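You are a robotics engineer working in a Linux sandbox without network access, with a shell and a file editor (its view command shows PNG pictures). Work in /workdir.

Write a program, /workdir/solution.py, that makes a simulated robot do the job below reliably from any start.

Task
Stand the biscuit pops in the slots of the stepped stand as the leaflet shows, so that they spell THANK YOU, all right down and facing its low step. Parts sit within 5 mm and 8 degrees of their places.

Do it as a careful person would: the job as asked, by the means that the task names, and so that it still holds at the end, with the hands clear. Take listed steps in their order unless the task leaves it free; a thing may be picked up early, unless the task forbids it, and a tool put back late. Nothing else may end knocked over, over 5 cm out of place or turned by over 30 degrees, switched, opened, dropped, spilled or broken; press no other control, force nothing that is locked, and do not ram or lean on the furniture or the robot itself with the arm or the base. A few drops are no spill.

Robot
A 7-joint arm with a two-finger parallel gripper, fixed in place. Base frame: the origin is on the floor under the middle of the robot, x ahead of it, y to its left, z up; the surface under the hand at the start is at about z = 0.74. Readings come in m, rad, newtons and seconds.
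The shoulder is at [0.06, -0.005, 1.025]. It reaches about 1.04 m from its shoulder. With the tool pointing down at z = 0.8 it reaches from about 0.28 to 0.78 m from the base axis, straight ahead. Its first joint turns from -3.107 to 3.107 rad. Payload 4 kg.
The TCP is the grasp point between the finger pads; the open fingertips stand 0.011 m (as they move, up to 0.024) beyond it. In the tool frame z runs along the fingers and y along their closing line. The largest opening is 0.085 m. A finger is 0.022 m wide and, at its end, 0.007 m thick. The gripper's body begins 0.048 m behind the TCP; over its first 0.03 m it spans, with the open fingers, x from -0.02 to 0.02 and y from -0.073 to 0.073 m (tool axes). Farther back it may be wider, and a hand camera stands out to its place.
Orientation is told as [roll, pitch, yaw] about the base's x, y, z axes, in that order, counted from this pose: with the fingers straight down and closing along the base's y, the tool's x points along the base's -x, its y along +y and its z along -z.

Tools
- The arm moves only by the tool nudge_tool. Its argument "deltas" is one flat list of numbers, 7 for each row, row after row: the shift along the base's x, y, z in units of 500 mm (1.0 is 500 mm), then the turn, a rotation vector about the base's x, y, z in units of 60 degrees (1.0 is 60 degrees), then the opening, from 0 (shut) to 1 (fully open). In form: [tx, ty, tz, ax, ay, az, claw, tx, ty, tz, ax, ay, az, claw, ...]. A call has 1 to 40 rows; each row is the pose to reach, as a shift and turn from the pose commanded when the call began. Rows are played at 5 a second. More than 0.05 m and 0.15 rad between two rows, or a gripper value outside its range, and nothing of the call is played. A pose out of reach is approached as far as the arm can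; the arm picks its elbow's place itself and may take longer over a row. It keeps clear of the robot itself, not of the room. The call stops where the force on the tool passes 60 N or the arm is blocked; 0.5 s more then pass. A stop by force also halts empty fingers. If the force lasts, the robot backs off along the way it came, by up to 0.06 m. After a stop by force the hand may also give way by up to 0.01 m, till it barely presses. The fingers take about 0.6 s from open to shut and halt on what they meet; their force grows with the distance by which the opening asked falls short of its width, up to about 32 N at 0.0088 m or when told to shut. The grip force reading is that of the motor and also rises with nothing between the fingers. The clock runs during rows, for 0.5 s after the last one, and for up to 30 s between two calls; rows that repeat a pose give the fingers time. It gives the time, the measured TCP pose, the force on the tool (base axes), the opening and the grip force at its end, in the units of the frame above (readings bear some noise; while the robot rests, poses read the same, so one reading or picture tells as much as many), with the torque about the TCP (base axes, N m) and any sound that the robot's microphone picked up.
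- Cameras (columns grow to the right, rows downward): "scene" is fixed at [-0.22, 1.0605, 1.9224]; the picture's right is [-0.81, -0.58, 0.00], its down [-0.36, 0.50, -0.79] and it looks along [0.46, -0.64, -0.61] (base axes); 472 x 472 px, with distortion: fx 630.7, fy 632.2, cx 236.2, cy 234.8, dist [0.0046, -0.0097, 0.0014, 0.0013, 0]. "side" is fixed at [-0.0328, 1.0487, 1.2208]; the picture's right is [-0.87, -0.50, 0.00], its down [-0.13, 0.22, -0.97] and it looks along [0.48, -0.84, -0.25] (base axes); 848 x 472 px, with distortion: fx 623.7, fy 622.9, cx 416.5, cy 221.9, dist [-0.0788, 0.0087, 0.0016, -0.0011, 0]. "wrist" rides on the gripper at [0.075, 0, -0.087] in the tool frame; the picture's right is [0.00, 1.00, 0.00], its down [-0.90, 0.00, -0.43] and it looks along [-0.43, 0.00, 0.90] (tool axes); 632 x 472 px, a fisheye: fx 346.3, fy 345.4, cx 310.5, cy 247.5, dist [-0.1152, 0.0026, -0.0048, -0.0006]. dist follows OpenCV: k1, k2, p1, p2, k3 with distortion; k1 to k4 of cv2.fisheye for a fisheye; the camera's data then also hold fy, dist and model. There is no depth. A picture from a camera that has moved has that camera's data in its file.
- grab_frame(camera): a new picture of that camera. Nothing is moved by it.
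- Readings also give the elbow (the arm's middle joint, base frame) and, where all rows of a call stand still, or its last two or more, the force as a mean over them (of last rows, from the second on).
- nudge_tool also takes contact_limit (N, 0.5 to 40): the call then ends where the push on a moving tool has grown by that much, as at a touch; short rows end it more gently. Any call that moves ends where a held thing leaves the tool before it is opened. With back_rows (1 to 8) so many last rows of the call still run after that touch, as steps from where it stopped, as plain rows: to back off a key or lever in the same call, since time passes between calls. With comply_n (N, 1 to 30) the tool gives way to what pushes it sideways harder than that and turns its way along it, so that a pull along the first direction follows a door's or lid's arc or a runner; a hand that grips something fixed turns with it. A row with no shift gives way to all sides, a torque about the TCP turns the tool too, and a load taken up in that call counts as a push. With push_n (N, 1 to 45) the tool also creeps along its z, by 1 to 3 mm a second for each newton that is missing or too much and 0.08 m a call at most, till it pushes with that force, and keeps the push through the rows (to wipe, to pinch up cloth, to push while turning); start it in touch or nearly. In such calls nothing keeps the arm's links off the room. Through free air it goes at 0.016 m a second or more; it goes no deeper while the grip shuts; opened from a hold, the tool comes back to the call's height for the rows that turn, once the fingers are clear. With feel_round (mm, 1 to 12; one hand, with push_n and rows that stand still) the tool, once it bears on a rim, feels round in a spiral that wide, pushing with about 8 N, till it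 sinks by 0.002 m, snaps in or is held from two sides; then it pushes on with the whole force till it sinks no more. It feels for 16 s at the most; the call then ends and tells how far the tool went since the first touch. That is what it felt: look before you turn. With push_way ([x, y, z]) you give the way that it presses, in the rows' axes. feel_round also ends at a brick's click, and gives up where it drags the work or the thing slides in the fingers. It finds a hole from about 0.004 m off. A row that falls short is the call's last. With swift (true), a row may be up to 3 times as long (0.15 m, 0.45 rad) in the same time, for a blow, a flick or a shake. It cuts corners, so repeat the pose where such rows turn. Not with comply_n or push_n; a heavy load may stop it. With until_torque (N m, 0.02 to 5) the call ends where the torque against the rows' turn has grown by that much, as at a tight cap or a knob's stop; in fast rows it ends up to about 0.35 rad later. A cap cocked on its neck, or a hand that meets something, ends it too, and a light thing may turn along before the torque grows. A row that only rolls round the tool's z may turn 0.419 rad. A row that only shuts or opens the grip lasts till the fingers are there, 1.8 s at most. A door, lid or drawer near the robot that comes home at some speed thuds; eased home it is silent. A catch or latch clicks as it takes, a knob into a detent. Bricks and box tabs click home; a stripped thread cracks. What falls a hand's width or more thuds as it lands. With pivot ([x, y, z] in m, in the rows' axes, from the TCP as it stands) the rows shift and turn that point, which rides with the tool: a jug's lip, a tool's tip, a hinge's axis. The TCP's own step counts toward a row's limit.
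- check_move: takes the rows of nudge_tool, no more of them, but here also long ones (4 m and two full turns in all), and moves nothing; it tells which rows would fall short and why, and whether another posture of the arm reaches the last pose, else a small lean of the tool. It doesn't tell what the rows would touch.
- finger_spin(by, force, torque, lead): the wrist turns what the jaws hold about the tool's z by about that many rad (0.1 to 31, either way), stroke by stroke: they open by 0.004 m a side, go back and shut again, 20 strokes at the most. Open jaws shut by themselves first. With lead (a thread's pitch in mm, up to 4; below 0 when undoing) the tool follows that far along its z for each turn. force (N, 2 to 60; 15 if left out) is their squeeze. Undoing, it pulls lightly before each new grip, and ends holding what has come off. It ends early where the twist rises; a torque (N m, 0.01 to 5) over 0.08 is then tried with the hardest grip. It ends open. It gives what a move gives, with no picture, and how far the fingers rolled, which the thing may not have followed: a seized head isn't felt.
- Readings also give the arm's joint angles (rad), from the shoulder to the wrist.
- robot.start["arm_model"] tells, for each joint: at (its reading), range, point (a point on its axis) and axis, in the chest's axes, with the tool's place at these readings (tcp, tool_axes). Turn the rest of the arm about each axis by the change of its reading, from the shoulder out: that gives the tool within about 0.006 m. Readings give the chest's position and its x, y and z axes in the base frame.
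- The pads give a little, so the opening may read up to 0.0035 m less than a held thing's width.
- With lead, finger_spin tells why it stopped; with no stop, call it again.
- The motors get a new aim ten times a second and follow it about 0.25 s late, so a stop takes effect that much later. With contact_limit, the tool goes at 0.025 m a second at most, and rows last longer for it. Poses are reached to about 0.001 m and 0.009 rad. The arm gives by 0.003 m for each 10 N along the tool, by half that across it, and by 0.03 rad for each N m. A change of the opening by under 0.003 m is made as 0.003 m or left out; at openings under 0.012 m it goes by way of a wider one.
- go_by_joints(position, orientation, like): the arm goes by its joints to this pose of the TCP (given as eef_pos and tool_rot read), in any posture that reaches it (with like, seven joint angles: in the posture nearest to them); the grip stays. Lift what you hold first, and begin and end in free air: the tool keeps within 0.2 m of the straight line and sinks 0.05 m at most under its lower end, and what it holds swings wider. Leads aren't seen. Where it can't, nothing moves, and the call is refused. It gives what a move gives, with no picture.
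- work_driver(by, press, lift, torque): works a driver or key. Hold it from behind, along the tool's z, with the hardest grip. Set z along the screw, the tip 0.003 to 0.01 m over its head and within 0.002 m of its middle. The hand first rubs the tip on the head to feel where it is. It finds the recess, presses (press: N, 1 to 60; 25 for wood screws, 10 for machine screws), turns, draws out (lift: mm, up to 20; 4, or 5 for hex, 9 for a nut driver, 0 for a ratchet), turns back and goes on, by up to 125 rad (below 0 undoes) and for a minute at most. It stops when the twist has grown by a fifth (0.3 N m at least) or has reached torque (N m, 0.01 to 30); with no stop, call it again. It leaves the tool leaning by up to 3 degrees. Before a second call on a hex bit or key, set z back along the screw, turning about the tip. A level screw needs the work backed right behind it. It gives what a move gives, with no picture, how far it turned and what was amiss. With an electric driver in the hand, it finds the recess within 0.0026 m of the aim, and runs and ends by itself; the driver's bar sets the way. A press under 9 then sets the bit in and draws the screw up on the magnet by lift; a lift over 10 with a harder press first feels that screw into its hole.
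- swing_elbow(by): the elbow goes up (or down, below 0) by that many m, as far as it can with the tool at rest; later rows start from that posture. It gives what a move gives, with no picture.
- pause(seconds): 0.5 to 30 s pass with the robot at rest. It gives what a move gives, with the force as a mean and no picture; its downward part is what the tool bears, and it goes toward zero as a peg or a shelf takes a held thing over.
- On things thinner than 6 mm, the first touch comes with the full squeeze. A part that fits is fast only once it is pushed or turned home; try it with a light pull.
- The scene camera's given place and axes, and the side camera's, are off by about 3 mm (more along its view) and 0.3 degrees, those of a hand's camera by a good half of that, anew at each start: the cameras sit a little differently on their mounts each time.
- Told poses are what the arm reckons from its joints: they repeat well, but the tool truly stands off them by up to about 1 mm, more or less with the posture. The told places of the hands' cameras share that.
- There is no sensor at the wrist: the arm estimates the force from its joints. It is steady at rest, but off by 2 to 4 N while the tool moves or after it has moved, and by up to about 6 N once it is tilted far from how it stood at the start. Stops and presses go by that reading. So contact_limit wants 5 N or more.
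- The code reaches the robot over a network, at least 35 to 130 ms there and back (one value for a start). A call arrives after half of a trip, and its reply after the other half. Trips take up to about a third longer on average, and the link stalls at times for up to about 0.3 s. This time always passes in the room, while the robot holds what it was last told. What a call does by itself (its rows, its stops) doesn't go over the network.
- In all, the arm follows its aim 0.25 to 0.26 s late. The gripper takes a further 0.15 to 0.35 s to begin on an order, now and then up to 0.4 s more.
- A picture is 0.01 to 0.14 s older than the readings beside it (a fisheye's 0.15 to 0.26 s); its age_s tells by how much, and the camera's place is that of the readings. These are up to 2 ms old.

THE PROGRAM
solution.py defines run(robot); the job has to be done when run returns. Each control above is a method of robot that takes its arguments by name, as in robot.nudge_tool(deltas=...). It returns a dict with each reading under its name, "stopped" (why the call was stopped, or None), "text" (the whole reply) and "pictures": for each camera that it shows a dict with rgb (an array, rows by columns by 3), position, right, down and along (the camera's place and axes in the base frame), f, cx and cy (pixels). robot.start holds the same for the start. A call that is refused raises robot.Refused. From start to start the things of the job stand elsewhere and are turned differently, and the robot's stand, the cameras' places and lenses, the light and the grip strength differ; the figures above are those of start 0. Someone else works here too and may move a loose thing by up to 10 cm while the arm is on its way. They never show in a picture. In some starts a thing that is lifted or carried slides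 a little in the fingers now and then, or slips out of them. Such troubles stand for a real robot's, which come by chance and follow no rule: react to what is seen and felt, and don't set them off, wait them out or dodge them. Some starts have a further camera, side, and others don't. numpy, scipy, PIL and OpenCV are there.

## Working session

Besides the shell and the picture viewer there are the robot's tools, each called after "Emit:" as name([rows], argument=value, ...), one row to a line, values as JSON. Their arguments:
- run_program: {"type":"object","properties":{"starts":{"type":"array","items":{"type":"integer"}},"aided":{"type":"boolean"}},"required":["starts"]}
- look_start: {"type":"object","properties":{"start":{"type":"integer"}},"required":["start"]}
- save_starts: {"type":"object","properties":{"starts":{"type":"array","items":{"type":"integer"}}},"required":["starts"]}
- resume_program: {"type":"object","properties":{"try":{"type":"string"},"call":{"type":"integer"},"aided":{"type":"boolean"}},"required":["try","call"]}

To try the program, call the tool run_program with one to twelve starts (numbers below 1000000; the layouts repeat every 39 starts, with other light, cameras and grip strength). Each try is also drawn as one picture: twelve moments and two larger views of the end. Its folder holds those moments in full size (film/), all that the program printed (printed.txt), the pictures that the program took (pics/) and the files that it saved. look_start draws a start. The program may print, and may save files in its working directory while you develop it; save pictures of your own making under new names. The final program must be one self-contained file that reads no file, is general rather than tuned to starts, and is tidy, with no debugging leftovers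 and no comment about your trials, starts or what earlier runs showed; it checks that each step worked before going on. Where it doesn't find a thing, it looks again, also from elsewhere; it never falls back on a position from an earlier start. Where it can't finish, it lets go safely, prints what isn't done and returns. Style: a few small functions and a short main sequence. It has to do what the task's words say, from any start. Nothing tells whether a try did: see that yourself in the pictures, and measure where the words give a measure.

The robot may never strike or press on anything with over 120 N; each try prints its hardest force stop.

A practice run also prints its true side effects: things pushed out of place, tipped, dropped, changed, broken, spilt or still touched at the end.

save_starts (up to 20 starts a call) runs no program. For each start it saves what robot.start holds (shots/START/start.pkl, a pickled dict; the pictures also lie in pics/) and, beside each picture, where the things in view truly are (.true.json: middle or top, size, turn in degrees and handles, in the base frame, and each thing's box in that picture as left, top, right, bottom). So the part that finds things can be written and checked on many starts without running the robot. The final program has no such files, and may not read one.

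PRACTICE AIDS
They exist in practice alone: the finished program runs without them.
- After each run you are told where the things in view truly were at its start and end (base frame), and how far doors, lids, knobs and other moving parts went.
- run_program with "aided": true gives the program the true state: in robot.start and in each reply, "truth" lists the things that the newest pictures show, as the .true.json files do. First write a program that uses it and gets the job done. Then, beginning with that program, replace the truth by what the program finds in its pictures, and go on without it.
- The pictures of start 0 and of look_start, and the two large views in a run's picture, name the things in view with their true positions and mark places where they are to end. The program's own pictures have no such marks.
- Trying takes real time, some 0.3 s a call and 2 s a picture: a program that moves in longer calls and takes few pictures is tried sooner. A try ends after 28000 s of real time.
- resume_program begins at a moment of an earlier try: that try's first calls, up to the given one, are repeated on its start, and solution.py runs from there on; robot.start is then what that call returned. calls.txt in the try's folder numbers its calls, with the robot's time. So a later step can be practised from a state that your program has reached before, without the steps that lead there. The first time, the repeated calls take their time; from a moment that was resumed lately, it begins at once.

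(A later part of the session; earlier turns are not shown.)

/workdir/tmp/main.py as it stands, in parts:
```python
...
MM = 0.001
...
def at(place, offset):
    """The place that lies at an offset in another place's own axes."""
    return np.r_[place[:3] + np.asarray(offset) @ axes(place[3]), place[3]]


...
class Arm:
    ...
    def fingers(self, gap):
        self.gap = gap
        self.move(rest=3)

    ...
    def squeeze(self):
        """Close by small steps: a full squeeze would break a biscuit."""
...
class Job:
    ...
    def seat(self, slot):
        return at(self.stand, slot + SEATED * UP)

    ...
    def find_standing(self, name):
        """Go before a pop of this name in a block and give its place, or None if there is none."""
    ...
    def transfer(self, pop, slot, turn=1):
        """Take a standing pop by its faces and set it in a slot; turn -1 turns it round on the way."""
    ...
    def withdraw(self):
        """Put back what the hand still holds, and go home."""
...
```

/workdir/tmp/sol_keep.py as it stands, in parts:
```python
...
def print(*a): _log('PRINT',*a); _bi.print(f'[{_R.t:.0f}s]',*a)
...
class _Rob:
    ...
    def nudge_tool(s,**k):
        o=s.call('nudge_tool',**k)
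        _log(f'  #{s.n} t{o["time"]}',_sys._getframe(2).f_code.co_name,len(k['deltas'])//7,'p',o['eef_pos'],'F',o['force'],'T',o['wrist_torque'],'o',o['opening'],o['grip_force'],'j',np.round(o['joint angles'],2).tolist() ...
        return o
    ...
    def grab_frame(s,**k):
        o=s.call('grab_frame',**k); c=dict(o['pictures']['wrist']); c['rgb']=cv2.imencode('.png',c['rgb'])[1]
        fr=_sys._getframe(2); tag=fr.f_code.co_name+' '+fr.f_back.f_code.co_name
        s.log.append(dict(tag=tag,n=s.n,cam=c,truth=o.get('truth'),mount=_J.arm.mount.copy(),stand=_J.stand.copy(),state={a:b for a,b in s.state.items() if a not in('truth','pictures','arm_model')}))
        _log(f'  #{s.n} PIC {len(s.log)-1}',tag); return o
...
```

```bash
cd /workdir; sed -n 330,760p tmp/main.py
```

```text
        self.aim = np.r_[np.zeros(5), pi + pi * np.sign(self.state["joint angles"][6])]
        self.aim = self.measured()

    def measured(self):
        rotation = Rotation.from_euler("xyz", self.state["tool_rot"])
        leaning = pose(np.array(self.state["eef_pos"]), rotation.apply(UP), self.aim[5])
        return leaning + np.r_[np.zeros(5), (attitude(leaning).inv() * rotation).as_rotvec()[2]]

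    def unwind(self):
        """Go home in a posture that leaves every joint room."""
        try:
            self.state = self.robot.go_by_joints(position=HOME[:3].tolist(), orientation=[0, 0, HOME[5]], like=POSTURE)
            self.aim = HOME
            self.aim = self.measured()
        except self.robot.Refused:
            self.move(HOME)

    def move(self, *way, step=0.04, rest=2, **options):
        """Go through some poses in straight lines, as far as the hand gets."""
        rows = [self.aim]
        for goal in way:
            change = goal - rows[-1]
            count = int(max(norm(change[:3]) / step, norm(change[3:]) / 0.135)) + 1
            rows.extend(np.linspace(rows[-1], goal, count + 1)[1:])
        rows = rows[1:] + rest * rows[-1:]
        for first in range(0, len(rows), 20):
            part, undo = rows[first:first + 20], attitude(self.aim).inv()
            deltas = [np.r_[(row - self.aim)[:3] / 0.5, (attitude(row) * undo).as_rotvec() / radians(60), self.gap / 0.085]
                      for row in part]
            self.state = self.robot.nudge_tool(deltas=np.ravel(deltas).tolist(), **options)
            self.aim = part[-1]
            if self.state["stopped"] or "out of reach" in self.state["text"]:
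                self.aim = self.measured()
                return

    def go(self, *way, **options):
        """Move, and make sure that the hand got there."""
        self.move(*way, **options)
        miss = self.measured() - way[-1]
        if self.state["stopped"] or norm(miss[:3]) > 4 * MM or norm(miss[3:]) > 0.05:
            raise Trouble(self.state["stopped"] or "a pose is out of reach")

    def feel(self, goal, step=2 * MM):
        """Creep to a pose, stopping at a touch; tell how far above it the hand ended."""
        self.move(goal, step=step, rest=0, contact_limit=7)
        return self.measured()[2] - goal[2]

    def fingers(self, gap):
        self.gap = gap
        self.move(rest=3)

    def holding(self):
        return self.gap < 0.01 and self.state["grip_force"] > 2

    def squeeze(self):
        """Close by small steps: a full squeeze would break a biscuit."""
        for gap in (7, 6, 5, 4):
            self.fingers(gap * MM)
            if self.state["grip_force"] > 14:
                break
        if not self.holding():
            raise Trouble("the fingers closed on nothing")

    def look(self):
        return View(self.robot.grab_frame(camera="wrist")["pictures"]["wrist"], self.mount)


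# ---------------------------------------------------------------- the work

class Job:
    def __init__(self, robot):
        self.arm = Arm(robot)
        self.stand = np.array([0.62, 0, 0, 0])  # the middle of the reach, where the search begins
        self.pops = []  # name and place of the pops that were seen in the blocks
        self.way_out = []  # the poses by which the pop in the hand was taken
        self.loose = False  # whether a pop has been taken and not yet been seen to stand again

    def in_lane(self, pose):
        """The nearest pose in the free lane before the stand."""
        inside = max(0, offset_from(self.stand, pose)[0] + LANE)
        return np.r_[pose[:2] - inside * axes(self.stand[3])[0, :2], max(pose[2], CRUISE), pose[3:]]

    def route(self, goal):
        """The way to a pose: straight if it is a short level hop, else by the lane."""
        if all(abs(goal - self.arm.aim) < (0.13, 0.13, 0.02, 0.5, 0.5, 0.5)):
            return [goal]
        start, end = (raised(p, max(0, 0.88 - p[2])) for p in (self.arm.aim, goal))
        return [start, self.in_lane(start), self.in_lane(end), end, goal]

    def look_from(self, pose):
        self.arm.go(*self.route(pose))
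        return self.arm.look()

    def seat(self, slot):
        return at(self.stand, slot + SEATED * UP)

    def find_stand(self):
        side = np.sign(pi - self.arm.aim[5])
        for x, y in ((0.40, 0), (0.36, 0.15), (0.36, -0.15), (0.46, 0)):
            self.arm.go(np.array([x, y, 1.08, 0, -0.3, pi - side * pi / 2]))
            stand, score = self.arm.look().stand(np.array([0.62, y, 0, 0]))
            if score > 0.35:
                self.stand = stand
                return
        raise Trouble("the stand is not in sight")

    def prepare(self):
        self.arm.unwind()
        self.find_stand()
        views = [self.look_from(face_grip(at(self.stand, (-LANE, 0, 0.925)), side)) for side in (1, -1)]
        self.stand, self.arm.mount = calibrate(views, self.stand)
        for centre in self.survey_places()[:2]:
            self.survey(centre)

    def survey_places(self):
        return [np.array([x, self.stand[1] + y * side, BLOCK_TOP + SEATED, 0])
                for x, y in ((0.62, 0.29), (0.53, 0.38), (0.7, 0.38)) for side in (-1, 1)]

    def survey(self, centre):
        """Replace what is known of the pops round a place by what a new picture shows."""
        found = self.look_from(before(centre, inward(centre), 0.18, 0.13)).pops(centre, (0.12, 0.16))
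        self.pops = [(name, pop) for name, pop in self.pops if abs(pop[1] - centre[1]) > 0.25] + squared(
            [(name, pop) for name, pop in found if any(abs(offset_from(self.stand, pop)[:2]) > (0.075, 0.14))])

    def find_standing(self, name):
        """Go before a pop of this name in a block and give its place, or None if there is none."""
        for centre in [None, *self.survey_places()]:
            if centre is not None:
                self.survey(centre)
            for known in [pop for seen, pop in self.pops if seen == name]:
                pop = self.look_from(before(known, inward(known))).standing(name, known, (6 * MM, 6 * MM))
                if pop is not None and abs(pop[3] - known[3]) < radians(8):
                    return np.r_[pop[:3], known[3]]
        return None

    def look_down(self, name, centre):
        """Look closely at a pop that should lie about here."""
        above = face_grip(np.r_[centre[:2], 0.87, 0], inward(centre))
        return self.look_from(above).lying(name, centre, (0.02, 0.02))

    def find_lying(self, name):
        """Place of a pop of this name that lies on the table and whether its face is up, or None."""
        centres = [np.array([x, y, TABLE, 0]) for x in (0.40, 0.60) for y in (0, 0.24, -0.24, 0.48, -0.48)]
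        for centre in sorted(centres, key=lambda centre: norm(centre[:2] - self.arm.aim[:2])):
            above = np.r_[centre[:2], 0.97, 0]
            view = self.look_from(before(above, inward(centre), 0.2 * (centre[0] > 0.5), 0))
            glimpse = view.lying(name, centre, (0.16, 0.14))
            found = glimpse and self.look_down(name, glimpse[0])
            if found:
                return found
        return None

    def find_slot(self, slot, side, tilt=0.0):
        """From the lane, see just where a slot is; find the stand anew if it has been moved."""
        for _ in range(3):
            view = self.look_from(self.in_lane(face_grip(self.seat(slot), side, tilt)))
            stand, score = view.slots(self.stand, 6 * MM)
            if score > 0.19:
                self.stand = stand + view.rim(at(stand, slot), 2 * MM)[0] - at(stand, slot)
                return self.seat(slot)
            self.find_stand()
        raise Trouble("the slot is not in sight")

    def choose_grip(self, pop, slot, turn):
        """Side and tilt that keep the carry within reach and the camera off the top row."""
        top_row = [self.seat(top)[:3] for _, top in SLOTS[:3]]

        def cost(choice):
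            side, tilt = choice
            grip, put = face_grip(pop, side * turn, tilt), face_grip(self.seat(slot), side, tilt)
            camera = grip[:3] + attitude(grip).apply([-0.075, 0, 0.087])
            crowding = max(0, 0.075 - norm(top_row - camera, axis=1).min())
            strain = max(map(overreach, [*self.lift_path(grip, pop), raised(put, 0.04)]))
            return tilt + 100 * (strain + crowding) + 0.1 * (side != inward(pop))

        return min(((side, tilt) for side in (1, -1) for tilt in radians(range(0, 27, 2))), key=cost)

    @staticmethod
    def lift_path(grip, pop):
        free = raised(grip, 0.035)
        return [free, np.r_[grip[:2] - 0.03 * axes(pop[3])[0, :2], max(free[2], CRUISE), grip[3:]]]

    def pick_up(self, *way_out):
        """Grip and lift; a stick that binds in its hole lifts the block too, which the arm feels."""
        self.arm.squeeze()
        self.way_out, self.loose = [self.arm.aim, *way_out], True
        weight = -self.arm.state["force"][2]
        self.arm.go(way_out[0], step=0.012, rest=3)
        if -self.arm.state["force"][2] > weight + 4.5:
            self.put_down(*self.way_out[:2])
            raise Trouble("the stick binds in its hole")
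        self.arm.go(way_out[-1], rest=1)
        if not self.arm.holding():
            raise Trouble("the pop slipped out")

    def put_down(self, grip, *way_out):
        self.arm.move(*self.route(way_out[-1]), *way_out[::-1])
        self.loose = self.arm.feel(grip) > 3 * MM or not self.arm.holding()
        self.arm.fingers(0.022)
        self.arm.move(way_out[0])

    def insert(self, slot, side, tilt):
        """Steer the held stick into its slot by sight and touch, and let go once it is felt to be down."""
        seat = self.find_slot(slot, side, tilt)
        ready = at(seat, (-0.015, 0, 0.04))
        for left in (0, 4 * MM, -4 * MM):
            self.arm.go(face_grip(ready, side, tilt))
            if not self.arm.holding():
                raise Trouble("the pop slipped out")
            due = at(ready, (1.5 * MM, 0, -STICK))
            tip, score = self.arm.look().fit(TIP, due, (4 * MM, 0, 0), (0.5 * MM, 1, 1))
            back = offset_from(ready, tip if score > 0.3 else due)[0]
            goal = face_grip(at(seat, (-back, left, MM)), side, tilt)
            self.arm.go(raised(goal, 0.039), rest=1)
            if self.arm.feel(goal) < 0.014:
                self.arm.fingers(0.018)
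                self.arm.go(raised(goal, 0.035), before(seat, side))
                return
            self.arm.go(raised(goal, 0.039), step=0.012, rest=0)
        raise Trouble("the stick does not go into its slot")

    def transfer(self, pop, slot, turn=1):
        """Take a standing pop by its faces and set it in a slot; turn -1 turns it round on the way."""
        side, tilt = self.choose_grip(pop, slot, turn)
        grip = face_grip(pop, side * turn, tilt)
        self.arm.gap = 0.022
        self.arm.go(*self.route(raised(grip, 0.035)))
        if self.arm.feel(grip, step=5 * MM) > 3 * MM:
            raise Trouble("something is in the fingers' way")
        self.pops = [(name, other) for name, other in self.pops if norm(other[:3] - pop[:3]) > 0.02]
        self.pick_up(*self.lift_path(grip, pop))
        self.insert(slot, side, tilt)

    def take_lying(self, pop, slant, spin):
        """Take a lying pop by its stick, with the fingertips just over the table."""
        grip = stick_grip(pop, axes(pop[3])[0], UP, slant, spin)
        self.arm.gap = 0.022
        self.arm.go(*self.route(raised(grip, 0.02)))
        touch = self.arm.feel(raised(grip, -6 * MM), step=1.5 * MM) - 6 * MM
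        if touch > 5 * MM:
            raise Trouble("something is in the fingers' way")
        self.arm.go(raised(grip, touch + 1.2 * MM))
        self.pick_up(raised(grip, 0.03))

    def rescue(self, name, slot):
        """Bring a fallen pop to a free spot and stand it up in its slot; tell whether there was one."""
        found = self.find_lying(name)
        if not found:
            return False
        pop, side = found[0], 1 if offset_from(self.seat(slot), SHOULDER)[1] > 0 else -1
        spot, spin = np.array([0.38, 0, TABLE, pi - side * pi / 2]), (pop[3] - pi / 2) % pi + pi / 2
        self.take_lying(pop, 0, spin)
        grip = stick_grip(spot, axes(spot[3])[0], UP, 0, (spot[3] + spin - pop[3]) % (2 * pi))
        self.put_down(raised(grip, MM), raised(grip, 0.02))
        self.loose = True
        seat = self.find_slot(slot, side)
        found = self.look_down(name, spot)
        if not found:
            raise Trouble("the pop is not where it was laid")
        pop, face_up = found
        self.take_lying(pop, SLANT, pop[3] % (2 * pi))
        base = at(seat, (2.5 * MM if face_up else 6.5 * MM, 0, 6 * MM))
        goal = stick_grip(base, UP, -axes(seat[3])[0], SLANT, seat[3] + pi - side * pi)
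        self.arm.go(*self.route(raised(goal, 0.028)))
        if self.arm.feel(goal) > 6 * MM:
            raise Trouble("the stick does not go into its slot")
        self.arm.fingers(0.022)
        self.arm.go(goal + np.r_[0.07 * attitude(goal).apply(UP), 0, 0, 0])
        self.withdraw()
        if not face_up:
            self.transfer(seat, slot, turn=-1)
        return True

    def fetch(self, name, slot):
        """Set a pop from a block in a slot; tell whether there was one."""
        pop = self.find_standing(name)
        if pop is not None:
            self.transfer(pop, slot)
        return pop is not None

    def is_set(self, name, slot):
        """Whether the pop stands right down in its slot, seen from here or else from close by."""
        seat = self.seat(slot)
        return self.arm.look().shows(name, seat) or any(
            self.look_from(before(seat, side)).shows(name, seat) for side in (1, -1))

    def withdraw(self):
        """Put back what the hand still holds, and go home."""
        held = self.arm.holding()
        self.arm.fingers(self.arm.gap if held else 0.022)
        self.arm.move(raised(self.arm.aim, 0.035))
        if held:
            self.put_down(*self.way_out)
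        self.arm.move(*self.route(HOME))
        self.arm.unwind()

    def fill(self, name, slot):
        """Bring a pop into a slot, trying again until it is seen to stand there."""
        self.loose = False
        for attempt in range(5):
            try:
                if attempt and self.is_set(name, slot):
                    return
                ways = (self.rescue, self.fetch) if self.loose else (self.fetch, self.rescue)
                if not any(way(name, slot) for way in ways):
                    print(f"{name}: no such pop is in sight")
                    return
            except Trouble as trouble:
                print(f"{name}: {trouble}")
                self.withdraw()


def run(robot):
    job = Job(robot)
    try:
        job.prepare()
        for name, slot in SLOTS:
            job.fill(name, slot)
        view = job.look_from(before(job.seat(SLOTS[5][1]), 1, 0.2, 0.12))
        missing = [name for name, slot in SLOTS if not (view.shows(name, job.seat(slot)) or job.is_set(name, slot))]
        print("Not in place: " + ", ".join(missing) if missing else "All pops stand in their slots.")
    except Trouble as trouble:
        print(f"The job is not done: {trouble}")
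    job.withdraw()
```

```bash
cd /workdir; cat tmp/dev.py; echo ------; cat tmp/inj.py; echo ------; cat tmp/fin.py; ls runs
```

```text
# ======== practice wrapper ========
import pickle as _pk, builtins as _bi, time as _tm, sys as _sys
_f=open('out.txt','w')
def _log(*a): _bi.print(*a,file=_f,flush=True)
def print(*a): _log('PRINT',*a); _bi.print(f'[{_R.t:.0f}s]',*a)
np.set_printoptions(precision=4,suppress=True,linewidth=200)
class _Rob:
    def __init__(s,r): s.r=r; s.start=r.start; s.Refused=r.Refused; s.log=[]; s.t=0; s.n=0; s.truth=r.start.get('truth',[]); s.state=r.start; s.hook=None
    def call(s,name,**k):
        if s.hook: k=s.hook(name,k) or k
        o=getattr(s.r,name)(**k); s.n+=1
        if 'time' in o: s.t=o['time']; s.state=o
        if o.get('truth'): s.truth=o['truth']
        return o
    def nudge_tool(s,**k):
        o=s.call('nudge_tool',**k)
        _log(f'  #{s.n} t{o["time"]}',_sys._getframe(2).f_code.co_name,len(k['deltas'])//7,'p',o['eef_pos'],'F',o['force'],'T',o['wrist_torque'],'o',o['opening'],o['grip_force'],'j',np.round(o['joint angles'],2).tolist(),o['stopped'] or '', 'THUD' if 'thud' in o['text'] else '')
        return o
    def go_by_joints(s,**k):
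        try: o=s.call('go_by_joints',**k)
        except s.Refused as e: _log('REFUSED',e); raise
        _log(f'  #{s.n} t{o["time"]} joints',o['eef_pos'],o['stopped']); return o
    def grab_frame(s,**k):
        o=s.call('grab_frame',**k); c=dict(o['pictures']['wrist']); c['rgb']=cv2.imencode('.png',c['rgb'])[1]
        fr=_sys._getframe(2); tag=fr.f_code.co_name+' '+fr.f_back.f_code.co_name
        s.log.append(dict(tag=tag,n=s.n,cam=c,truth=o.get('truth'),mount=_J.arm.mount.copy(),stand=_J.stand.copy(),state={a:b for a,b in s.state.items() if a not in('truth','pictures','arm_model')}))
        _log(f'  #{s.n} PIC {len(s.log)-1}',tag); return o
def _near(p,kind='biscuit'):
    T=[t for t in _R.truth if kind in t['name']]
    return min(T,key=lambda t:norm(np.array(t['centre'])-p[:3])) if T else None
def _wrap(cls,name,post):
    f=getattr(cls,name)
    def g(*a,**k):
        r=f(*a,**k); post(r,*a,**k); return r
    setattr(cls,name,g)
def _fit(r,v,model,place,span,step):
    if model is TIP:
        t=_near(r[0]+[0,0,.048,0]); 
        _log('TIP',round(float(r[1]),2),(offset_from(place,r[0])*1e3).round(1),'slide',t and round((place[2]-t['foot_top_z'][0])*1e3,1),t and t['tilt'],t and (offset_from(place,np.array(t['centre']))*1e3).round(1))
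    elif model is STAND:
        t=_near(r[0],'stand'); _log('STAND',round(float(r[1]),2),r[0],t and (t['centre'],t['yaw']+90))
    elif model is RIMS: _log('RIMS',round(float(r[1]),2),(offset_from(place,r[0])*1e3).round(1),round(np.degrees(r[0][3]-place[3]),1))
    elif model is RIM and _sys._getframe(3).f_code.co_name=='find_slot': _log('RIM',round(float(r[1]),2),(offset_from(place,r[0])*1e3).round(1))
    elif span[2]>3: _log('LYING',round(float(r[1]),2),r[0])
def _pops(r,v,c,span):
    out=[]
    for n,p in r:
        t=_near(p-[0,0,.026,0]); s=float(v.scores(FACES[n],p[None])[0])
        out.append(f'{n}:{s:.2f}'+(f"({t['name'].replace(' biscuit pop','').replace('letter ','')},{(offset_from(p,np.array(t['centre']))[:2]*1e3).round(1)},{np.degrees(p[3])-t['yaw']-90:.0f},tilt{t['tilt']})" if t else f'{(offset_from(c,p)[:2]*1e3).round(1)}'))
    _log('POPS',span,*out)
_wrap(View,'fit',_fit); _wrap(View,'pops',_pops)
_wrap(Arm,'feel',lambda r,a,g,**k:_log('FEEL',_sys._getframe(2).f_code.co_name,round(r*1e3,1)))
_wrap(Job,'choose_grip',lambda r,*a:_log('GRIP',r[0],np.degrees(r[1]).round()))
def _fs(r,j,name):
    if r is not None:
        t=_near(r-[0,0,.026,0]); _log('TARGET',name,t and (t['name'],(offset_from(r,np.array(t['centre']))[:2]*1e3).round(1),round(np.degrees(r[3])-t['yaw']-90,1)))
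_wrap(Job,'find_standing',_fs)
def _mk(r,j,robot):
    global _J; _J=j
_wrap(Job,'__init__',_mk)
_run=run
def _dev(robot): _run(robot)
def run(robot):
    global _R; _R=_Rob(robot)
    try: _dev(_R)
    finally: _pk.dump(_R.log,open('log.pkl','wb'))
------

# ---- injected drops ----
class _Inj: left=None; rng=None; which=(); tried=set(); far=(0.05,0.55)
_nt=_Rob.nudge_tool
def _nudge(s,**k):
    D=np.array(k['deltas']).reshape(-1,7)
    if _Inj.left is not None and _J.arm.holding() and 'contact_limit' not in k:
        cum=np.cumsum(norm(np.diff(np.r_[np.zeros((1,3)),D[:,:3]*.5],axis=0),axis=1))
        if cum[-1]>_Inj.left:
            i=int(np.argmax(cum>_Inj.left)); _Inj.left=None
            D=np.r_[D,D[-1:],D[-1:],D[-1:]][:i+3]; g=D[0,6]; D[i:,6]=0.25
            D=np.r_[D,D[-1:],D[-1:],D[-1:],D[-1:],D[-1:]]; D[-4:,6]=g
            o=dict(_nt(s,deltas=D.ravel().tolist())); o['stopped']='INJECTED DROP at '+str(np.round(o['eef_pos'],2)); return o
        _Inj.left-=cum[-1]
    return _nt(s,**k)
_Rob.nudge_tool=_nudge
_fill=Job.fill
def _fill2(j,name,slot):
    k=[i for i,(n,s) in enumerate(SLOTS) if s is slot][0]
    _Inj.left=_Inj.rng.uniform(*_Inj.far) if k in _Inj.which else None
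    _log('=== FILL',k,name,_Inj.left); _fill(j,name,slot)
Job.fill=_fill2
def _fl(r,j,name):
    T=[(t['name'][:8],t['centre'],t['yaw'],t['tilt']) for t in _R.truth if 'biscuit' in t['name'] and t['tilt']>8]
    _log('FOUND',name,r,T); print('found',name,r and (np.round(r[0][:2],3).tolist(),round(np.degrees(r[0][3])),r[1]),T if not r else '')
_wrap(Job,'find_lying',_fl)
def _dev(robot):
    _Inj.rng=np.random.default_rng(int(abs(sum(robot.start['joint angles']))*1e4)+SEED)
    _Inj.which=set(_Inj.rng.choice(13,NDROP,replace=False).tolist())
    _run(robot)
SEED,NDROP=0,4
------
from ev import *
def final(r):
    L=load(r); last={}; T=None
    e=L[-1]
    for e in L[::-1]:
        if sum('pop' in t['name'] and 'leaflet' not in t['name'] for t in e['truth'])>=13: break
    for t in e['truth']:
        if 'stand' in t['name']: T=np.r_[t['centre'][:2],0,radians(t['yaw']+90)]
    T[3]=e['stand'][3]
    out=[]
    for n,s in SLOTS:
        p=at(T,s); c=[t for t in e['truth'] if 'biscuit' in t['name'] and nm(t)==n]
        if not c: continue
        t=min(c,key=lambda t:norm(np.array(t['centre'])-p[:3]))
        o=offset_from(p,np.array(t['centre']))*1e3
        out.append((n,*o.round(1),t['tilt']))
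    return out
if __name__=='__main__':
  for r in sys.argv[1:]:
    print(r[-12:],' '.join(f'{n}({a:.0f},{b:.0f},{t}°)' for n,a,b,c,t in final(r)))
002_start1
004_start0
005_start0
006_start1
006_start30
007_start0
007_start1
007_start10
007_start13
008_start16
008_start17
008_start2
008_start3
008_start33
008_start35
008_start4
008_start5
008_start6
008_start7
009_start11
009_start26
009_start3
009_start4
009_start8
009_start9
010_start13
010_start26
010_start3
010_start4
011_start101
011_start102
011_start103
011_start104
011_start26
011_start4
012_start0
013_start105
013_start4
014_start4
015_start4
016_start4
017_start4
018_start104
018_start105
018_start4
019_start4
```

```bash
cd /workdir; tail -25 solution.py; ls runs/019_start4 runs/013_start4; sed -n 368,382p runs/013_start4/calls.txt; grep -n "#37[0-9] \|#38[0-2] " runs/013_start4/out.txt | cut -c1-260
```

```text
def run(robot):
    for gap in (7,):
        o=robot.nudge_tool(deltas=[0,0,0,0,0,0,gap/85]*4); print(gap,o['opening'],o['grip_force'],o['force'],o['eef_pos'])
    robot.grab_frame(camera='wrist')
runs/013_start4:
calls.txt
film
film.png
log.pkl
out.txt
pics
printed.txt
solution.py

runs/019_start4:
calls.txt
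film
film.png
pics
printed.txt
solution.py
368 735.2 s nudge_tool
369 735.2 s grab_frame
370 737.8 s nudge_tool
371 737.9 s grab_frame
372 742.2 s nudge_tool
373 746.1 s nudge_tool
374 747.3 s nudge_tool
375 748.9 s nudge_tool
376 750.6 s nudge_tool
377 751.6 s nudge_tool
378 756.5 s nudge_tool
379 759.5 s nudge_tool
380 763.0 s nudge_tool
381 764.6 s nudge_tool
382 766.0 s nudge_tool
561:  #370 t737.8 move 10 p [0.3795, 0.0003, 0.8978] F [1.6, -0.5, -0.3] T [0.12, 0.24, 0.01] o 0.0224 0.0 j [-0.6, 0.33, -0.75, 2.12, 0.31, 0.8, 1.23]  
562:  #371 PIC 78 look_from look_down
565:  #372 t742.2 move 18 p [0.3805, 0.0288, 0.783] F [2.0, 0.3, -0.7] T [-0.04, 0.12, 0.09] o 0.0224 0.1 j [-1.11, 1.14, -0.74, 2.02, -0.19, 0.71, 2.29]  
566:  #373 t746.1 move 18 p [0.3805, 0.0284, 0.7632] F [1.8, -1.2, -0.9] T [0.15, 0.2, 0.25] o 0.0224 0.0 j [-1.1, 1.19, -0.72, 2.01, -0.17, 0.69, 2.3] stopped in row 17: the force on the tool changed by as much as was asked; the commanded pose now lies on the
568:  #374 t747.3 move 3 p [0.3802, 0.0286, 0.7644] F [1.9, -0.2, -1.7] T [0.05, 0.19, 0.12] o 0.0224 0.0 j [-1.11, 1.19, -0.72, 2.01, -0.17, 0.69, 2.31]  
569:  #375 t748.9 move 3 p [0.3802, 0.0286, 0.7643] F [1.9, -0.2, -1.6] T [0.04, 0.18, 0.11] o 0.0085 29.4 j [-1.11, 1.19, -0.72, 2.01, -0.17, 0.69, 2.31]  
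570:  #376 t750.6 move 6 p [0.3803, 0.0286, 0.7923] F [1.5, -0.6, -2.1] T [0.07, 0.17, 0.03] o 0.0085 28.7 j [-1.13, 1.12, -0.76, 2.02, -0.19, 0.72, 2.28]  
571:  #377 t751.6 move 2 p [0.3803, 0.0287, 0.7922] F [1.6, -0.5, -2.1] T [0.06, 0.17, 0.04] o 0.0085 29.1 j [-1.13, 1.12, -0.76, 2.02, -0.19, 0.72, 2.28]  
572:  #378 t756.5 move 20 p [0.4705, 0.0033, 0.9545] F [3.4, -0.9, 0.5] T [0.13, 0.37, -0.22] o 0.0085 28.5 j [-0.36, 0.09, -0.47, 2.35, 0.94, 0.19, 2.05]  
573:  #379 t759.5 move 7 p [0.5246, -0.0017, 0.8286] F [2.3, -1.6, 0.0] T [0.07, 0.12, -0.07] o 0.0085 28.1 j [-0.39, 0.62, -0.58, 2.35, 2.35, 0.55, 0.74]  
574:  #380 t763.0 move 15 p [0.5242, -0.0022, 0.8001] F [0.9, -0.3, 0.0] T [-0.04, 0.17, -0.03] o 0.0085 28.6 j [-0.39, 0.73, -0.6, 2.37, 2.43, 0.65, 0.69]  
576:  #381 t764.6 move 3 p [0.5242, -0.0022, 0.8002] F [2.0, -0.4, -1.1] T [0.0, 0.06, -0.01] o 0.0224 0.0 j [-0.39, 0.73, -0.6, 2.37, 2.43, 0.65, 0.69]  
577:  #382 t766.0 move 4 p [0.4849, 0.0023, 0.8576] F [2.7, -0.6, -1.1] T [0.05, 0.14, -0.23] o 0.0224 0.1 j [-0.41, 0.48, -0.62, 2.45, 2.3, 0.5, 0.74]  
```

```bash
cd /workdir; cat > solution.py <<'E'
def run(robot):
    o=robot.nudge_tool(deltas=[0,0.004/0.5,0,0,0,0,22/85]*3)
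    for gap in (7,):
        o=robot.nudge_tool(deltas=[0,0,0,0,0,0,gap/85]*4); print(gap,o['opening'],o['grip_force'],o['force'],o['eef_pos'])
    robot.grab_frame(camera='wrist')
E
```

```text
(no output)
```

Emit:
resume_program(try="013_start4", call=374, aided=true)

```text
start 4: the program ran to its end; ended at 750 s after 3 calls; force stops 0; side effects: pp heart8 broken; pp heart8 is still touched; picture: runs/020_start4/film.png
truly, at the start (base frame, m): stepped stand middle [0.601, 0.098, 0.795], turned -95.0 degrees; teddy biscuit pop middle [0.631, 0.42, 0.794], turned -89.0 degrees; flower biscuit pop middle [0.652, -0.267, 0.793], turned -90.0 degrees; teddy biscuit pop middle [0.575, -0.18, 0.794], turned -90.0 degrees; letter t biscuit pop middle [0.554, 0.389, 0.794], turned -89.0 degrees; letter h biscuit pop middle [0.632, 0.304, 0.794], turned -89.0 degrees; letter a biscuit pop middle [0.651, -0.151, 0.794], turned -90.0 degrees; letter n biscuit pop middle [0.575, -0.238, 0.794], turned -90.0 degrees; letter k biscuit pop middle [0.629, 0.478, 0.794], turned -89.0 degrees; heart biscuit pop middle [0.555, 0.447, 0.793], turned -89.0 degrees; letter y biscuit pop middle [0.575, -0.122, 0.794], turned -90.0 degrees; letter o biscuit pop middle [0.631, 0.362, 0.794], turned -89.0 degrees; letter u biscuit pop middle [0.555, 0.331, 0.794], turned -89.0 degrees; heart biscuit pop middle [0.651, -0.209, 0.793], turned -90.0 degrees; waiting block middle [0.616, -0.195, 0.754], turned -90.0 degrees
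truly, at the end (base frame, m): stepped stand middle [0.601, 0.098, 0.795], turned -95.0 degrees; teddy biscuit pop middle [0.644, 0.013, 0.876], turned -95.0 degrees; flower biscuit pop middle [0.648, 0.094, 0.875], turned -95.0 degrees; teddy biscuit pop middle [0.655, 0.174, 0.876], turned -95.0 degrees; letter t biscuit pop middle [0.607, 0.206, 0.836], turned -95.0 degrees; letter h biscuit pop middle [0.602, 0.153, 0.836], turned -95.0 degrees; letter a biscuit pop middle [0.597, 0.099, 0.836], turned -95.0 degrees; letter n biscuit pop middle [0.593, 0.044, 0.836], turned -95.0 degrees; letter k biscuit pop middle [0.587, -0.009, 0.836], turned -95.0 degrees; heart biscuit pop middle [0.38, 0.026, 0.744], turned -1.0 degrees; letter y biscuit pop middle [0.552, 0.157, 0.796], turned -95.0 degrees; letter o biscuit pop middle [0.547, 0.104, 0.796], turned -95.0 degrees; letter u biscuit pop middle [0.542, 0.049, 0.796], turned -95.0 degrees; heart biscuit pop middle [0.558, 0.211, 0.795], turned -95.0 degrees; waiting block middle [0.616, -0.195, 0.754], turned -90.0 degrees; drying block middle [0.596, 0.39, 0.754], turned -89.0 degrees
7 0.0085 29.1 [2.4, -0.4, -1.3] [0.3803, 0.0323, 0.7646]
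```

```bash
cd /workdir; cat > solution.py <<'E'
def run(robot):
    for gap in (9,8.5):
        o=robot.nudge_tool(deltas=[0,0,0,0,0,0,gap/85]*4); print(gap,o['opening'],o['grip_force'],o['force'],o['eef_pos'],o['text'][-200:])
    robot.grab_frame(camera='wrist')
E
grep -n "take_lying\|FEEL take" runs/013_start4/out.txt | head; sed -n 540,556p runs/013_start4/out.txt | cut -c1-200
```

```text
236:FEEL take_lying 6.2
258:FEEL take_lying 6.2
446:FEEL take_lying 6.2
467:FEEL take_lying 6.2
546:FEEL take_lying 6.0
567:FEEL take_lying 6.4
LYING 0.35 [ 0.3911 -0.0122  0.74   -2.1729]
LYING 0.62 [ 0.3976  0.001   0.74   -2.1926]
FOUND heart (array([ 0.3976,  0.001 ,  0.74  , -2.1926]), False) [('heart bi', [0.413, 0.022, 0.744], -36.0, 90)]
PRINT found heart ([0.398, 0.001], -126, False) 
  #357 t712.1 move 15 p [0.4282, 0.0433, 0.7839] F [1.0, 0.2, -1.3] T [0.05, 0.1, -0.1] o 0.0224 0.0 j [-0.18, 0.63, -0.41, 2.09, 0.5, 0.52, 0.36]  
  #358 t716.0 move 18 p [0.4283, 0.0432, 0.764] F [1.6, -0.4, -0.4] T [0.12, 0.15, -0.05] o 0.0224 0.1 j [-0.15, 0.68, -0.37, 2.1, 0.53, 0.46, 0.33] stopped in row 17: the force on the tool changed by
FEEL take_lying 6.0
  #359 t717.2 move 3 p [0.4283, 0.0432, 0.7653] F [0.0, -0.2, 0.0] T [0.15, 0.04, -0.09] o 0.0224 0.0 j [-0.14, 0.67, -0.36, 2.1, 0.53, 0.46, 0.32]  
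  #360 t718.7 move 3 p [0.4283, 0.0432, 0.7653] F [1.0, 0.3, -0.8] T [-0.03, 0.24, -0.1] o 0.0092 8.9 j [-0.14, 0.67, -0.36, 2.1, 0.53, 0.46, 0.31]  
  #361 t720.1 move 3 p [0.4283, 0.0432, 0.7652] F [1.0, 0.2, -0.9] T [-0.02, 0.24, -0.11] o 0.0085 26.3 j [-0.14, 0.67, -0.36, 2.1, 0.53, 0.46, 0.31]  
  #362 t721.9 move 6 p [0.4276, 0.0436, 0.7939] F [0.7, -0.9, -1.4] T [0.15, 0.06, -0.3] o 0.0085 26.1 j [-0.18, 0.61, -0.42, 2.09, 0.48, 0.54, 0.36]  
  #363 t722.8 move 2 p [0.4276, 0.0436, 0.7938] F [0.9, -0.9, -1.4] T [0.15, 0.08, -0.3] o 0.0085 26.5 j [-0.18, 0.61, -0.42, 2.09, 0.48, 0.54, 0.36]  
  #364 t727.0 move 18 p [0.3798, 0.0517, 0.784] F [1.4, -1.0, -0.6] T [0.06, 0.16, -0.04] o 0.0085 26.0 j [-0.18, 0.59, -0.46, 2.24, 0.63, 0.44, 0.78]  
  #365 t729.5 move 10 p [0.3799, 0.0519, 0.7651] F [1.5, -0.6, 0.6] T [0.06, 0.19, -0.07] o 0.0085 26.7 j [-0.13, 0.63, -0.39, 2.25, 0.68, 0.37, 0.73]  
FEEL put_down 0.1
  #366 t731.1 move 3 p [0.3799, 0.0519, 0.7651] F [1.6, -0.2, -0.4] T [0.1, 0.18, -0.06] o 0.0224 0.0 j [-0.13, 0.63, -0.39, 2.25, 0.68, 0.37, 0.73]  
  #367 t732.2 move 3 p [0.3799, 0.0519, 0.7841] F [0.1, -0.6, -0.9] T [-0.04, -0.06, -0.15] o 0.0224 0.1 j [-0.18, 0.59, -0.46, 2.24, 0.63, 0.44, 0.78]  
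```

Emit:
resume_program(try="013_start4", call=374, aided=true)

```text
start 4: the program ran to its end; ended at 751 s after 3 calls; force stops 0; side effects: none; picture: runs/021_start4/film.png
truly, at the start (base frame, m): stepped stand middle [0.601, 0.098, 0.795], turned -95.0 degrees; teddy biscuit pop middle [0.631, 0.42, 0.794], turned -89.0 degrees; flower biscuit pop middle [0.652, -0.267, 0.793], turned -90.0 degrees; teddy biscuit pop middle [0.575, -0.18, 0.794], turned -90.0 degrees; letter t biscuit pop middle [0.554, 0.389, 0.794], turned -89.0 degrees; letter h biscuit pop middle [0.632, 0.304, 0.794], turned -89.0 degrees; letter a biscuit pop middle [0.651, -0.151, 0.794], turned -90.0 degrees; letter n biscuit pop middle [0.575, -0.238, 0.794], turned -90.0 degrees; letter k biscuit pop middle [0.629, 0.478, 0.794], turned -89.0 degrees; heart biscuit pop middle [0.555, 0.447, 0.793], turned -89.0 degrees; letter y biscuit pop middle [0.575, -0.122, 0.794], turned -90.0 degrees; letter o biscuit pop middle [0.631, 0.362, 0.794], turned -89.0 degrees; letter u biscuit pop middle [0.555, 0.331, 0.794], turned -89.0 degrees; heart biscuit pop middle [0.651, -0.209, 0.793], turned -90.0 degrees; waiting block middle [0.616, -0.195, 0.754], turned -90.0 degrees
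truly, at the end (base frame, m): stepped stand middle [0.601, 0.098, 0.795], turned -95.0 degrees; teddy biscuit pop middle [0.644, 0.013, 0.876], turned -95.0 degrees; flower biscuit pop middle [0.648, 0.094, 0.875], turned -95.0 degrees; teddy biscuit pop middle [0.655, 0.174, 0.876], turned -95.0 degrees; letter t biscuit pop middle [0.607, 0.206, 0.836], turned -95.0 degrees; letter h biscuit pop middle [0.602, 0.153, 0.836], turned -95.0 degrees; letter a biscuit pop middle [0.597, 0.099, 0.836], turned -95.0 degrees; letter n biscuit pop middle [0.593, 0.044, 0.836], turned -95.0 degrees; letter k biscuit pop middle [0.587, -0.009, 0.836], turned -95.0 degrees; heart biscuit pop middle [0.38, 0.026, 0.744], turned -1.0 degrees; letter y biscuit pop middle [0.552, 0.157, 0.796], turned -95.0 degrees; letter o biscuit pop middle [0.547, 0.104, 0.796], turned -95.0 degrees; letter u biscuit pop middle [0.542, 0.049, 0.796], turned -95.0 degrees; heart biscuit pop middle [0.558, 0.211, 0.795], turned -95.0 degrees; waiting block middle [0.616, -0.195, 0.754], turned -90.0 degrees; drying block middle [0.596, 0.39, 0.754], turned -89.0 degrees
9 0.0088 0.0 [2.0, -0.2, -1.8] [0.3804, 0.0286, 0.7645] 2.307]
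elbow: [0.226, -0.3522, 1.1859]
joints allow a turn about the tool's z of: [6.283, -2.094]
chest position: [0.0002, -0.0, 1.0249]
chest axes: [[1.0, 0.0, 0.0], [0.0, 1.0, 0.0], [0.0, 0.0, 1.0]]
8.5 0.0088 0.2 [2.1, -0.2, -1.6] [0.3804, 0.0286, 0.7645] 2.307]
elbow: [0.226, -0.3522, 1.1859]
joints allow a turn about the tool's z of: [6.283, -2.094]
chest position: [0.0002, -0.0, 1.0249]
chest axes: [[1.0, 0.0, 0.0], [0.0, 1.0, 0.0], [0.0, 0.0, 1.0]]
```

```bash
cd /workdir; cat > solution.py <<'E'
def run(robot):
    for gap in (8,):
        o=robot.nudge_tool(deltas=[0,0,0,0,0,0,gap/85]*4); print(gap,o['opening'],o['grip_force'],o['force'],o['eef_pos'])
    o=robot.nudge_tool(deltas=[0,0,0.02,0,0,0,gap/85,0,0,0.04,0,0,0,gap/85,0,0,0.04,0,0,0,gap/85]); print(gap,o['opening'],o['grip_force'],o['force'],o['eef_pos'])
    robot.grab_frame(camera='wrist')
E
```

```text
(no output)
```

Emit:
resume_program(try="013_start4", call=374, aided=true)

```text
start 4: the program ran to its end; ended at 750 s after 3 calls; force stops 0; side effects: pp heart8 is still touched; picture: runs/022_start4/film.png
truly, at the start (base frame, m): stepped stand middle [0.601, 0.098, 0.795], turned -95.0 degrees; teddy biscuit pop middle [0.631, 0.42, 0.794], turned -89.0 degrees; flower biscuit pop middle [0.652, -0.267, 0.793], turned -90.0 degrees; teddy biscuit pop middle [0.575, -0.18, 0.794], turned -90.0 degrees; letter t biscuit pop middle [0.554, 0.389, 0.794], turned -89.0 degrees; letter h biscuit pop middle [0.632, 0.304, 0.794], turned -89.0 degrees; letter a biscuit pop middle [0.651, -0.151, 0.794], turned -90.0 degrees; letter n biscuit pop middle [0.575, -0.238, 0.794], turned -90.0 degrees; letter k biscuit pop middle [0.629, 0.478, 0.794], turned -89.0 degrees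; heart biscuit pop middle [0.555, 0.447, 0.793], turned -89.0 degrees; letter y biscuit pop middle [0.575, -0.122, 0.794], turned -90.0 degrees; letter o biscuit pop middle [0.631, 0.362, 0.794], turned -89.0 degrees; letter u biscuit pop middle [0.555, 0.331, 0.794], turned -89.0 degrees; heart biscuit pop middle [0.651, -0.209, 0.793], turned -90.0 degrees; waiting block middle [0.616, -0.195, 0.754], turned -90.0 degrees
truly, at the end (base frame, m): stepped stand middle [0.601, 0.098, 0.795], turned -95.0 degrees; teddy biscuit pop middle [0.644, 0.013, 0.876], turned -95.0 degrees; flower biscuit pop middle [0.648, 0.094, 0.875], turned -95.0 degrees; teddy biscuit pop middle [0.655, 0.174, 0.876], turned -95.0 degrees; letter t biscuit pop middle [0.607, 0.206, 0.836], turned -95.0 degrees; letter h biscuit pop middle [0.602, 0.153, 0.836], turned -95.0 degrees; letter a biscuit pop middle [0.597, 0.099, 0.836], turned -95.0 degrees; letter n biscuit pop middle [0.593, 0.044, 0.836], turned -95.0 degrees; letter k biscuit pop middle [0.587, -0.009, 0.836], turned -95.0 degrees; heart biscuit pop middle [0.38, 0.026, 0.765], turned -1.0 degrees; letter y biscuit pop middle [0.552, 0.157, 0.796], turned -95.0 degrees; letter o biscuit pop middle [0.547, 0.104, 0.796], turned -95.0 degrees; letter u biscuit pop middle [0.542, 0.049, 0.796], turned -95.0 degrees; heart biscuit pop middle [0.558, 0.211, 0.795], turned -95.0 degrees; waiting block middle [0.616, -0.195, 0.754], turned -90.0 degrees; drying block middle [0.596, 0.39, 0.754], turned -89.0 degrees
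8 0.0088 6.1 [2.0, -0.2, -2.0] [0.3804, 0.0286, 0.7645]
8 0.0088 6.3 [1.6, -1.2, -1.9] [0.38, 0.0286, 0.7846]
```

```bash
cd /workdir; grep -l -i "slipped\|leaves\|left the\|no longer" runs/*/printed.txt runs/*/out.txt 2>/dev/null; grep -h -o "stopped in row [0-9]*: [a-z ,']*" runs/*/out.txt | sed 's/row [0-9]*//' | sort | uniq -c; grep -c THUD runs/*/out.txt | grep -v ":0"
```

```text
runs/008_start16/out.txt
runs/009_start8/out.txt
     69 stopped in : the force on the tool changed by as much as was asked
      2 stopped in : the held thing left the tool
runs/010_start4/out.txt:1
runs/013_start105/out.txt:3
runs/013_start4/out.txt:3
```

```bash
cd /workdir; for r in 008_start16 009_start8; do grep -n -B7 -A3 "left the" runs/$r/out.txt | cut -c1-250; echo; done; for r in 008_start16 009_start8; do cat runs/$r/printed.txt | head -20; done
```

```text
84-grip_force: 0.2
85-joint angles: [-0.471, 0.771, 0.157, 1.009, -0.11, 1.367, 2.297]
86-elbow: [0.3189, -0.1381, 1.326]
87-joints allow a turn about the tool's z of: [5.76, -0.873]
88-chest position: [0.0, -0.0, 1.0247]
89-chest axes: [[1.0, 0.0, 0.0001], [0.0, 1.0, 0.0], [-0.0001, 0.0, 1.0]]
90-heard: thud, thud
91:stopped in row 5: the held thing left the tool; the commanded pose is now the measured one [ 0.47  -0.177  0.96   0.     0.     4.677]
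92-   inhand carry a [ 219.3  -66.3 -204.4] tilt 89 o 0.0043
93-   pre t 179.8 p [0.6288, -0.0581, 0.9213] e [-0.2  0.5 -0.7 -3.9  2.1  3.7] F [-0.2, 0.1, -1.2] o 0.0043 0.2 [-0.03, 0.719, 0.141, 1.211, -0.096, 1.218, 1.709]
94-   inhand pre a [ 482.8  -76.4 -177.4] tilt 90 o 0.0043

12-grip_force: 0.3
13-joint angles: [-0.131, 0.471, -0.749, 1.751, 0.557, 1.237, 0.744]
14-elbow: [0.2452, -0.0311, 1.4021]
15-joints allow a turn about the tool's z of: [4.189, -2.967]
16-chest position: [-0.0001, 0.0001, 1.0248]
17-chest axes: [[1.0, 0.0001, 0.0], [-0.0001, 1.0, 0.0], [0.0, 0.0, 1.0]]
18-heard: thud
19:stopped in row 12: the held thing left the tool; the commanded pose is now the measured one [ 0.42   0.205  0.851 -0.244  0.     4.712]
20-   inhand carry y [-173.1 -107.  -155.4] tilt 83 o 0.0081
21-   inhand dropped y [ -37.3  -77.6 -254.1] tilt 90 o 0.0296
22-   inhand dropscene y [ -37.3  -77.6 -254.1] tilt 90 o 0.0296

LOST a
joints 3.7 [-0.038, 0.119, -0.04, 1.623, 0.003, 1.398, -1.573] [0.4198, 0.0002, 1.08] None
drop y 0.01 [0.42  0.198 0.824] [0.343, 0.235, 0.746] -139.0 90 [0.74, 0.751] {}
drop teddyR 0.05 [0.42  0.192 0.864] [0.115, 0.508, 0.004] -21.0 90 [0.0, 0.009] {}
drop n 0.11 [ 0.42  -0.231  0.924] [0.384, -0.238, 0.745] -93.0 90 [0.74, 0.751] {}
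drop flower 0.03 [0.42  0.067 0.844] [0.373, 0.066, 0.745] -88.0 90 [0.74, 0.749] {}
```

```bash
cd /workdir; sed -n 62,92p runs/008_start16/out.txt | cut -c1-220; grep -n "LOST" runs/*/printed.txt runs/*/out.txt | head
```

```text
   grip 0.004 0.0108 15.9
   inhand grip h [  0.2   0.1 -54. ] tilt 0 o 0.0108
   inhand carry h [  0.8   0.1 -53.8] tilt 0 o 0.0108
   pre t 148.3 p [0.6306, -0.0055, 0.9216] e [-0.3 -0.9 -0.4  0.   0.   0.1] F [-1.9, -0.5, -0.1] o 0.0108 16.2 [0.354, 0.794, 0.745, 1.234, -0.525, 1.306, -1.236]
   inhand pre h [  0.5  -0.4 -53.6] tilt 0 o 0.0108
   mouth t 149.7 p [0.6411, -0.0059, 0.9147] e [ 0.6 -0.4  0.1  0.   0.   0.1] F [-2.8, 0.6, -0.3] o 0.0108 16.5 [0.339, 0.822, 0.737, 1.197, -0.536, 1.311, -1.241]
   in True t 151.6 p [0.6408, -0.0062, 0.9046] e [ 0.3 -0.7 -0.   2.  -0.1  0.1] F [-1.3, 0.6, -0.6] o 0.0108 16.0 [0.337, 0.833, 0.731, 1.213, -0.541, 1.288, -1.234]
   down True t 153.2 p [0.641, -0.0065, 0.8905] e [ 0.5 -1.  -0.1  0.   0.   0.1] F [-0.3, -0.1, 1.5] o 0.0108 16.8 [0.337, 0.846, 0.723, 1.234, -0.548, 1.257, -1.225]
   inhand placed h [  1.2   1.7 -84.9] tilt 3 o 0.018
   -> [0.639, -0.005, 0.836] 3 [ 0.6429 -0.005   0.81  ]
a side -1 tilt 0.0
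   front t 164.1 p [0.6153, -0.3301, 0.9264] e [ 0.2 -1.6 -0.1  1.  -0.  -1.8] F [-2.0, 0.9, 0.4] o 0.0299 0.1 [-0.831, 0.642, -0.183, 1.557, -0.536, 0.543, 2.683]
   edge t 167.2 p [0.6884, -0.2956, 0.878] e [ 0.4 -0.6  0.  -3.5  3.6 -1.4] F [0.1, -0.4, -0.9] o 0.0299 0.1 [-0.408, 1.129, 0.143, 0.497, -0.124, 1.522, 2.168]
   down t 168.8 p [0.6889, -0.2956, 0.8482] e [-0.1 -0.7  0.2 -3.2  1.6 -1.4] F [-1.6, -1.5, -0.7] o 0.0299 0.0 [-0.407, 1.143, 0.138, 0.559, -0.122, 1.443, 2.171]
   grip 0.004 0.0108 16.0
   inhand grip a [ -0.6   0.3 -54.1] tilt 1 o 0.0108
STOP time: 176.8
eef_pos: [0.5769, -0.3088, 0.9529]
tool_rot: [0.002, -0.003, -1.45]
force: [-0.6, -0.8, 0.9]
wrist_torque: [0.23, -0.06, -0.02]
opening: 0.0043
grip_force: 0.2
joint angles: [-0.471, 0.771, 0.157, 1.009, -0.11, 1.367, 2.297]
elbow: [0.3189, -0.1381, 1.326]
joints allow a turn about the tool's z of: [5.76, -0.873]
chest position: [0.0, -0.0, 1.0247]
chest axes: [[1.0, 0.0, 0.0001], [0.0, 1.0, 0.0], [-0.0001, 0.0, 1.0]]
heard: thud, thud
stopped in row 5: the held thing left the tool; the commanded pose is now the measured one [ 0.47  -0.177  0.96   0.     0.     4.677]
   inhand carry a [ 219.3  -66.3 -204.4] tilt 89 o 0.0043
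runs/008_start16/printed.txt:1:LOST a
runs/008_start3/printed.txt:1:LOST teddyL
runs/008_start3/printed.txt:2:LOST k
runs/008_start3/printed.txt:3:LOST heartL
runs/008_start3/printed.txt:4:LOST o
runs/008_start4/printed.txt:1:LOST flower
runs/008_start4/printed.txt:2:LOST heartR
runs/008_start16/out.txt:95:LOST a
runs/008_start3/out.txt:89:LOST teddyL
runs/008_start3/out.txt:275:LOST k
```

```bash
cd /workdir; cp tmp/main.py tmp/main_v2.py; python3 - <<'E'
s=open('tmp/main.py').read()
def rep(a,b):
    global s
    assert s.count(a)==1,(s.count(a),a)
    s=s.replace(a,b)
rep('''        for gap in (7, 6, 5, 4):
            self.fingers(gap * MM)
            if self.state["grip_force"] > 14:
                break
''','''        for gap in (8, 7.7, 7.4, 7, 6.5, 6, 5, 4):
            self.fingers(gap * MM)
            if self.state["grip_force"] > 9:
                break
''')
rep('''        self.loose = False  # whether a pop has been taken and not yet been seen to stand again
''','''        self.loose = False  # whether a pop has been taken and not yet been seen to stand again
        self.backward = False  # whether it was stood up in its slot with its back to the front
''')
rep('''        self.arm.squeeze()
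        self.way_out, self.loose = [self.arm.aim, *way_out], True
''','''        self.way_out, self.loose = [self.arm.aim, *way_out], True
        self.arm.squeeze()
''')
rep('''        self.withdraw()
        if not face_up:
            self.transfer(seat, slot, turn=-1)
        return True

    def fetch(self, name, slot):
        """Set a pop from a block in a slot; tell whether there was one."""
        pop = self.find_standing(name)
        if pop is not None:
            self.transfer(pop, slot)
        return pop is not None
''','''        self.loose, self.backward = face_up, not face_up
        self.withdraw()
        return face_up or self.fetch(name, slot)

    def fetch(self, name, slot):
        """Set a standing pop in a slot; tell whether there was one."""
        if self.backward:
            self.transfer(at(self.seat(slot), (4 * MM, 0, 0)), slot, turn=-1)
            return True
        pop = self.find_standing(name)
        if pop is not None:
            self.transfer(pop, slot)
        return pop is not None
''')
rep('''        self.loose = False
        for attempt''','''        self.loose = self.backward = False
        for attempt''')
open('tmp/main.py','w').write(s)
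E
cat tmp/main.py tmp/dev.py tmp/inj.py > solution.py; sed -i 's/^SEED,NDROP=0,4/SEED,NDROP=0,5/' solution.py; python3 -c "import ast;ast.parse(open('solution.py').read())"
```

```text
(no output)
```

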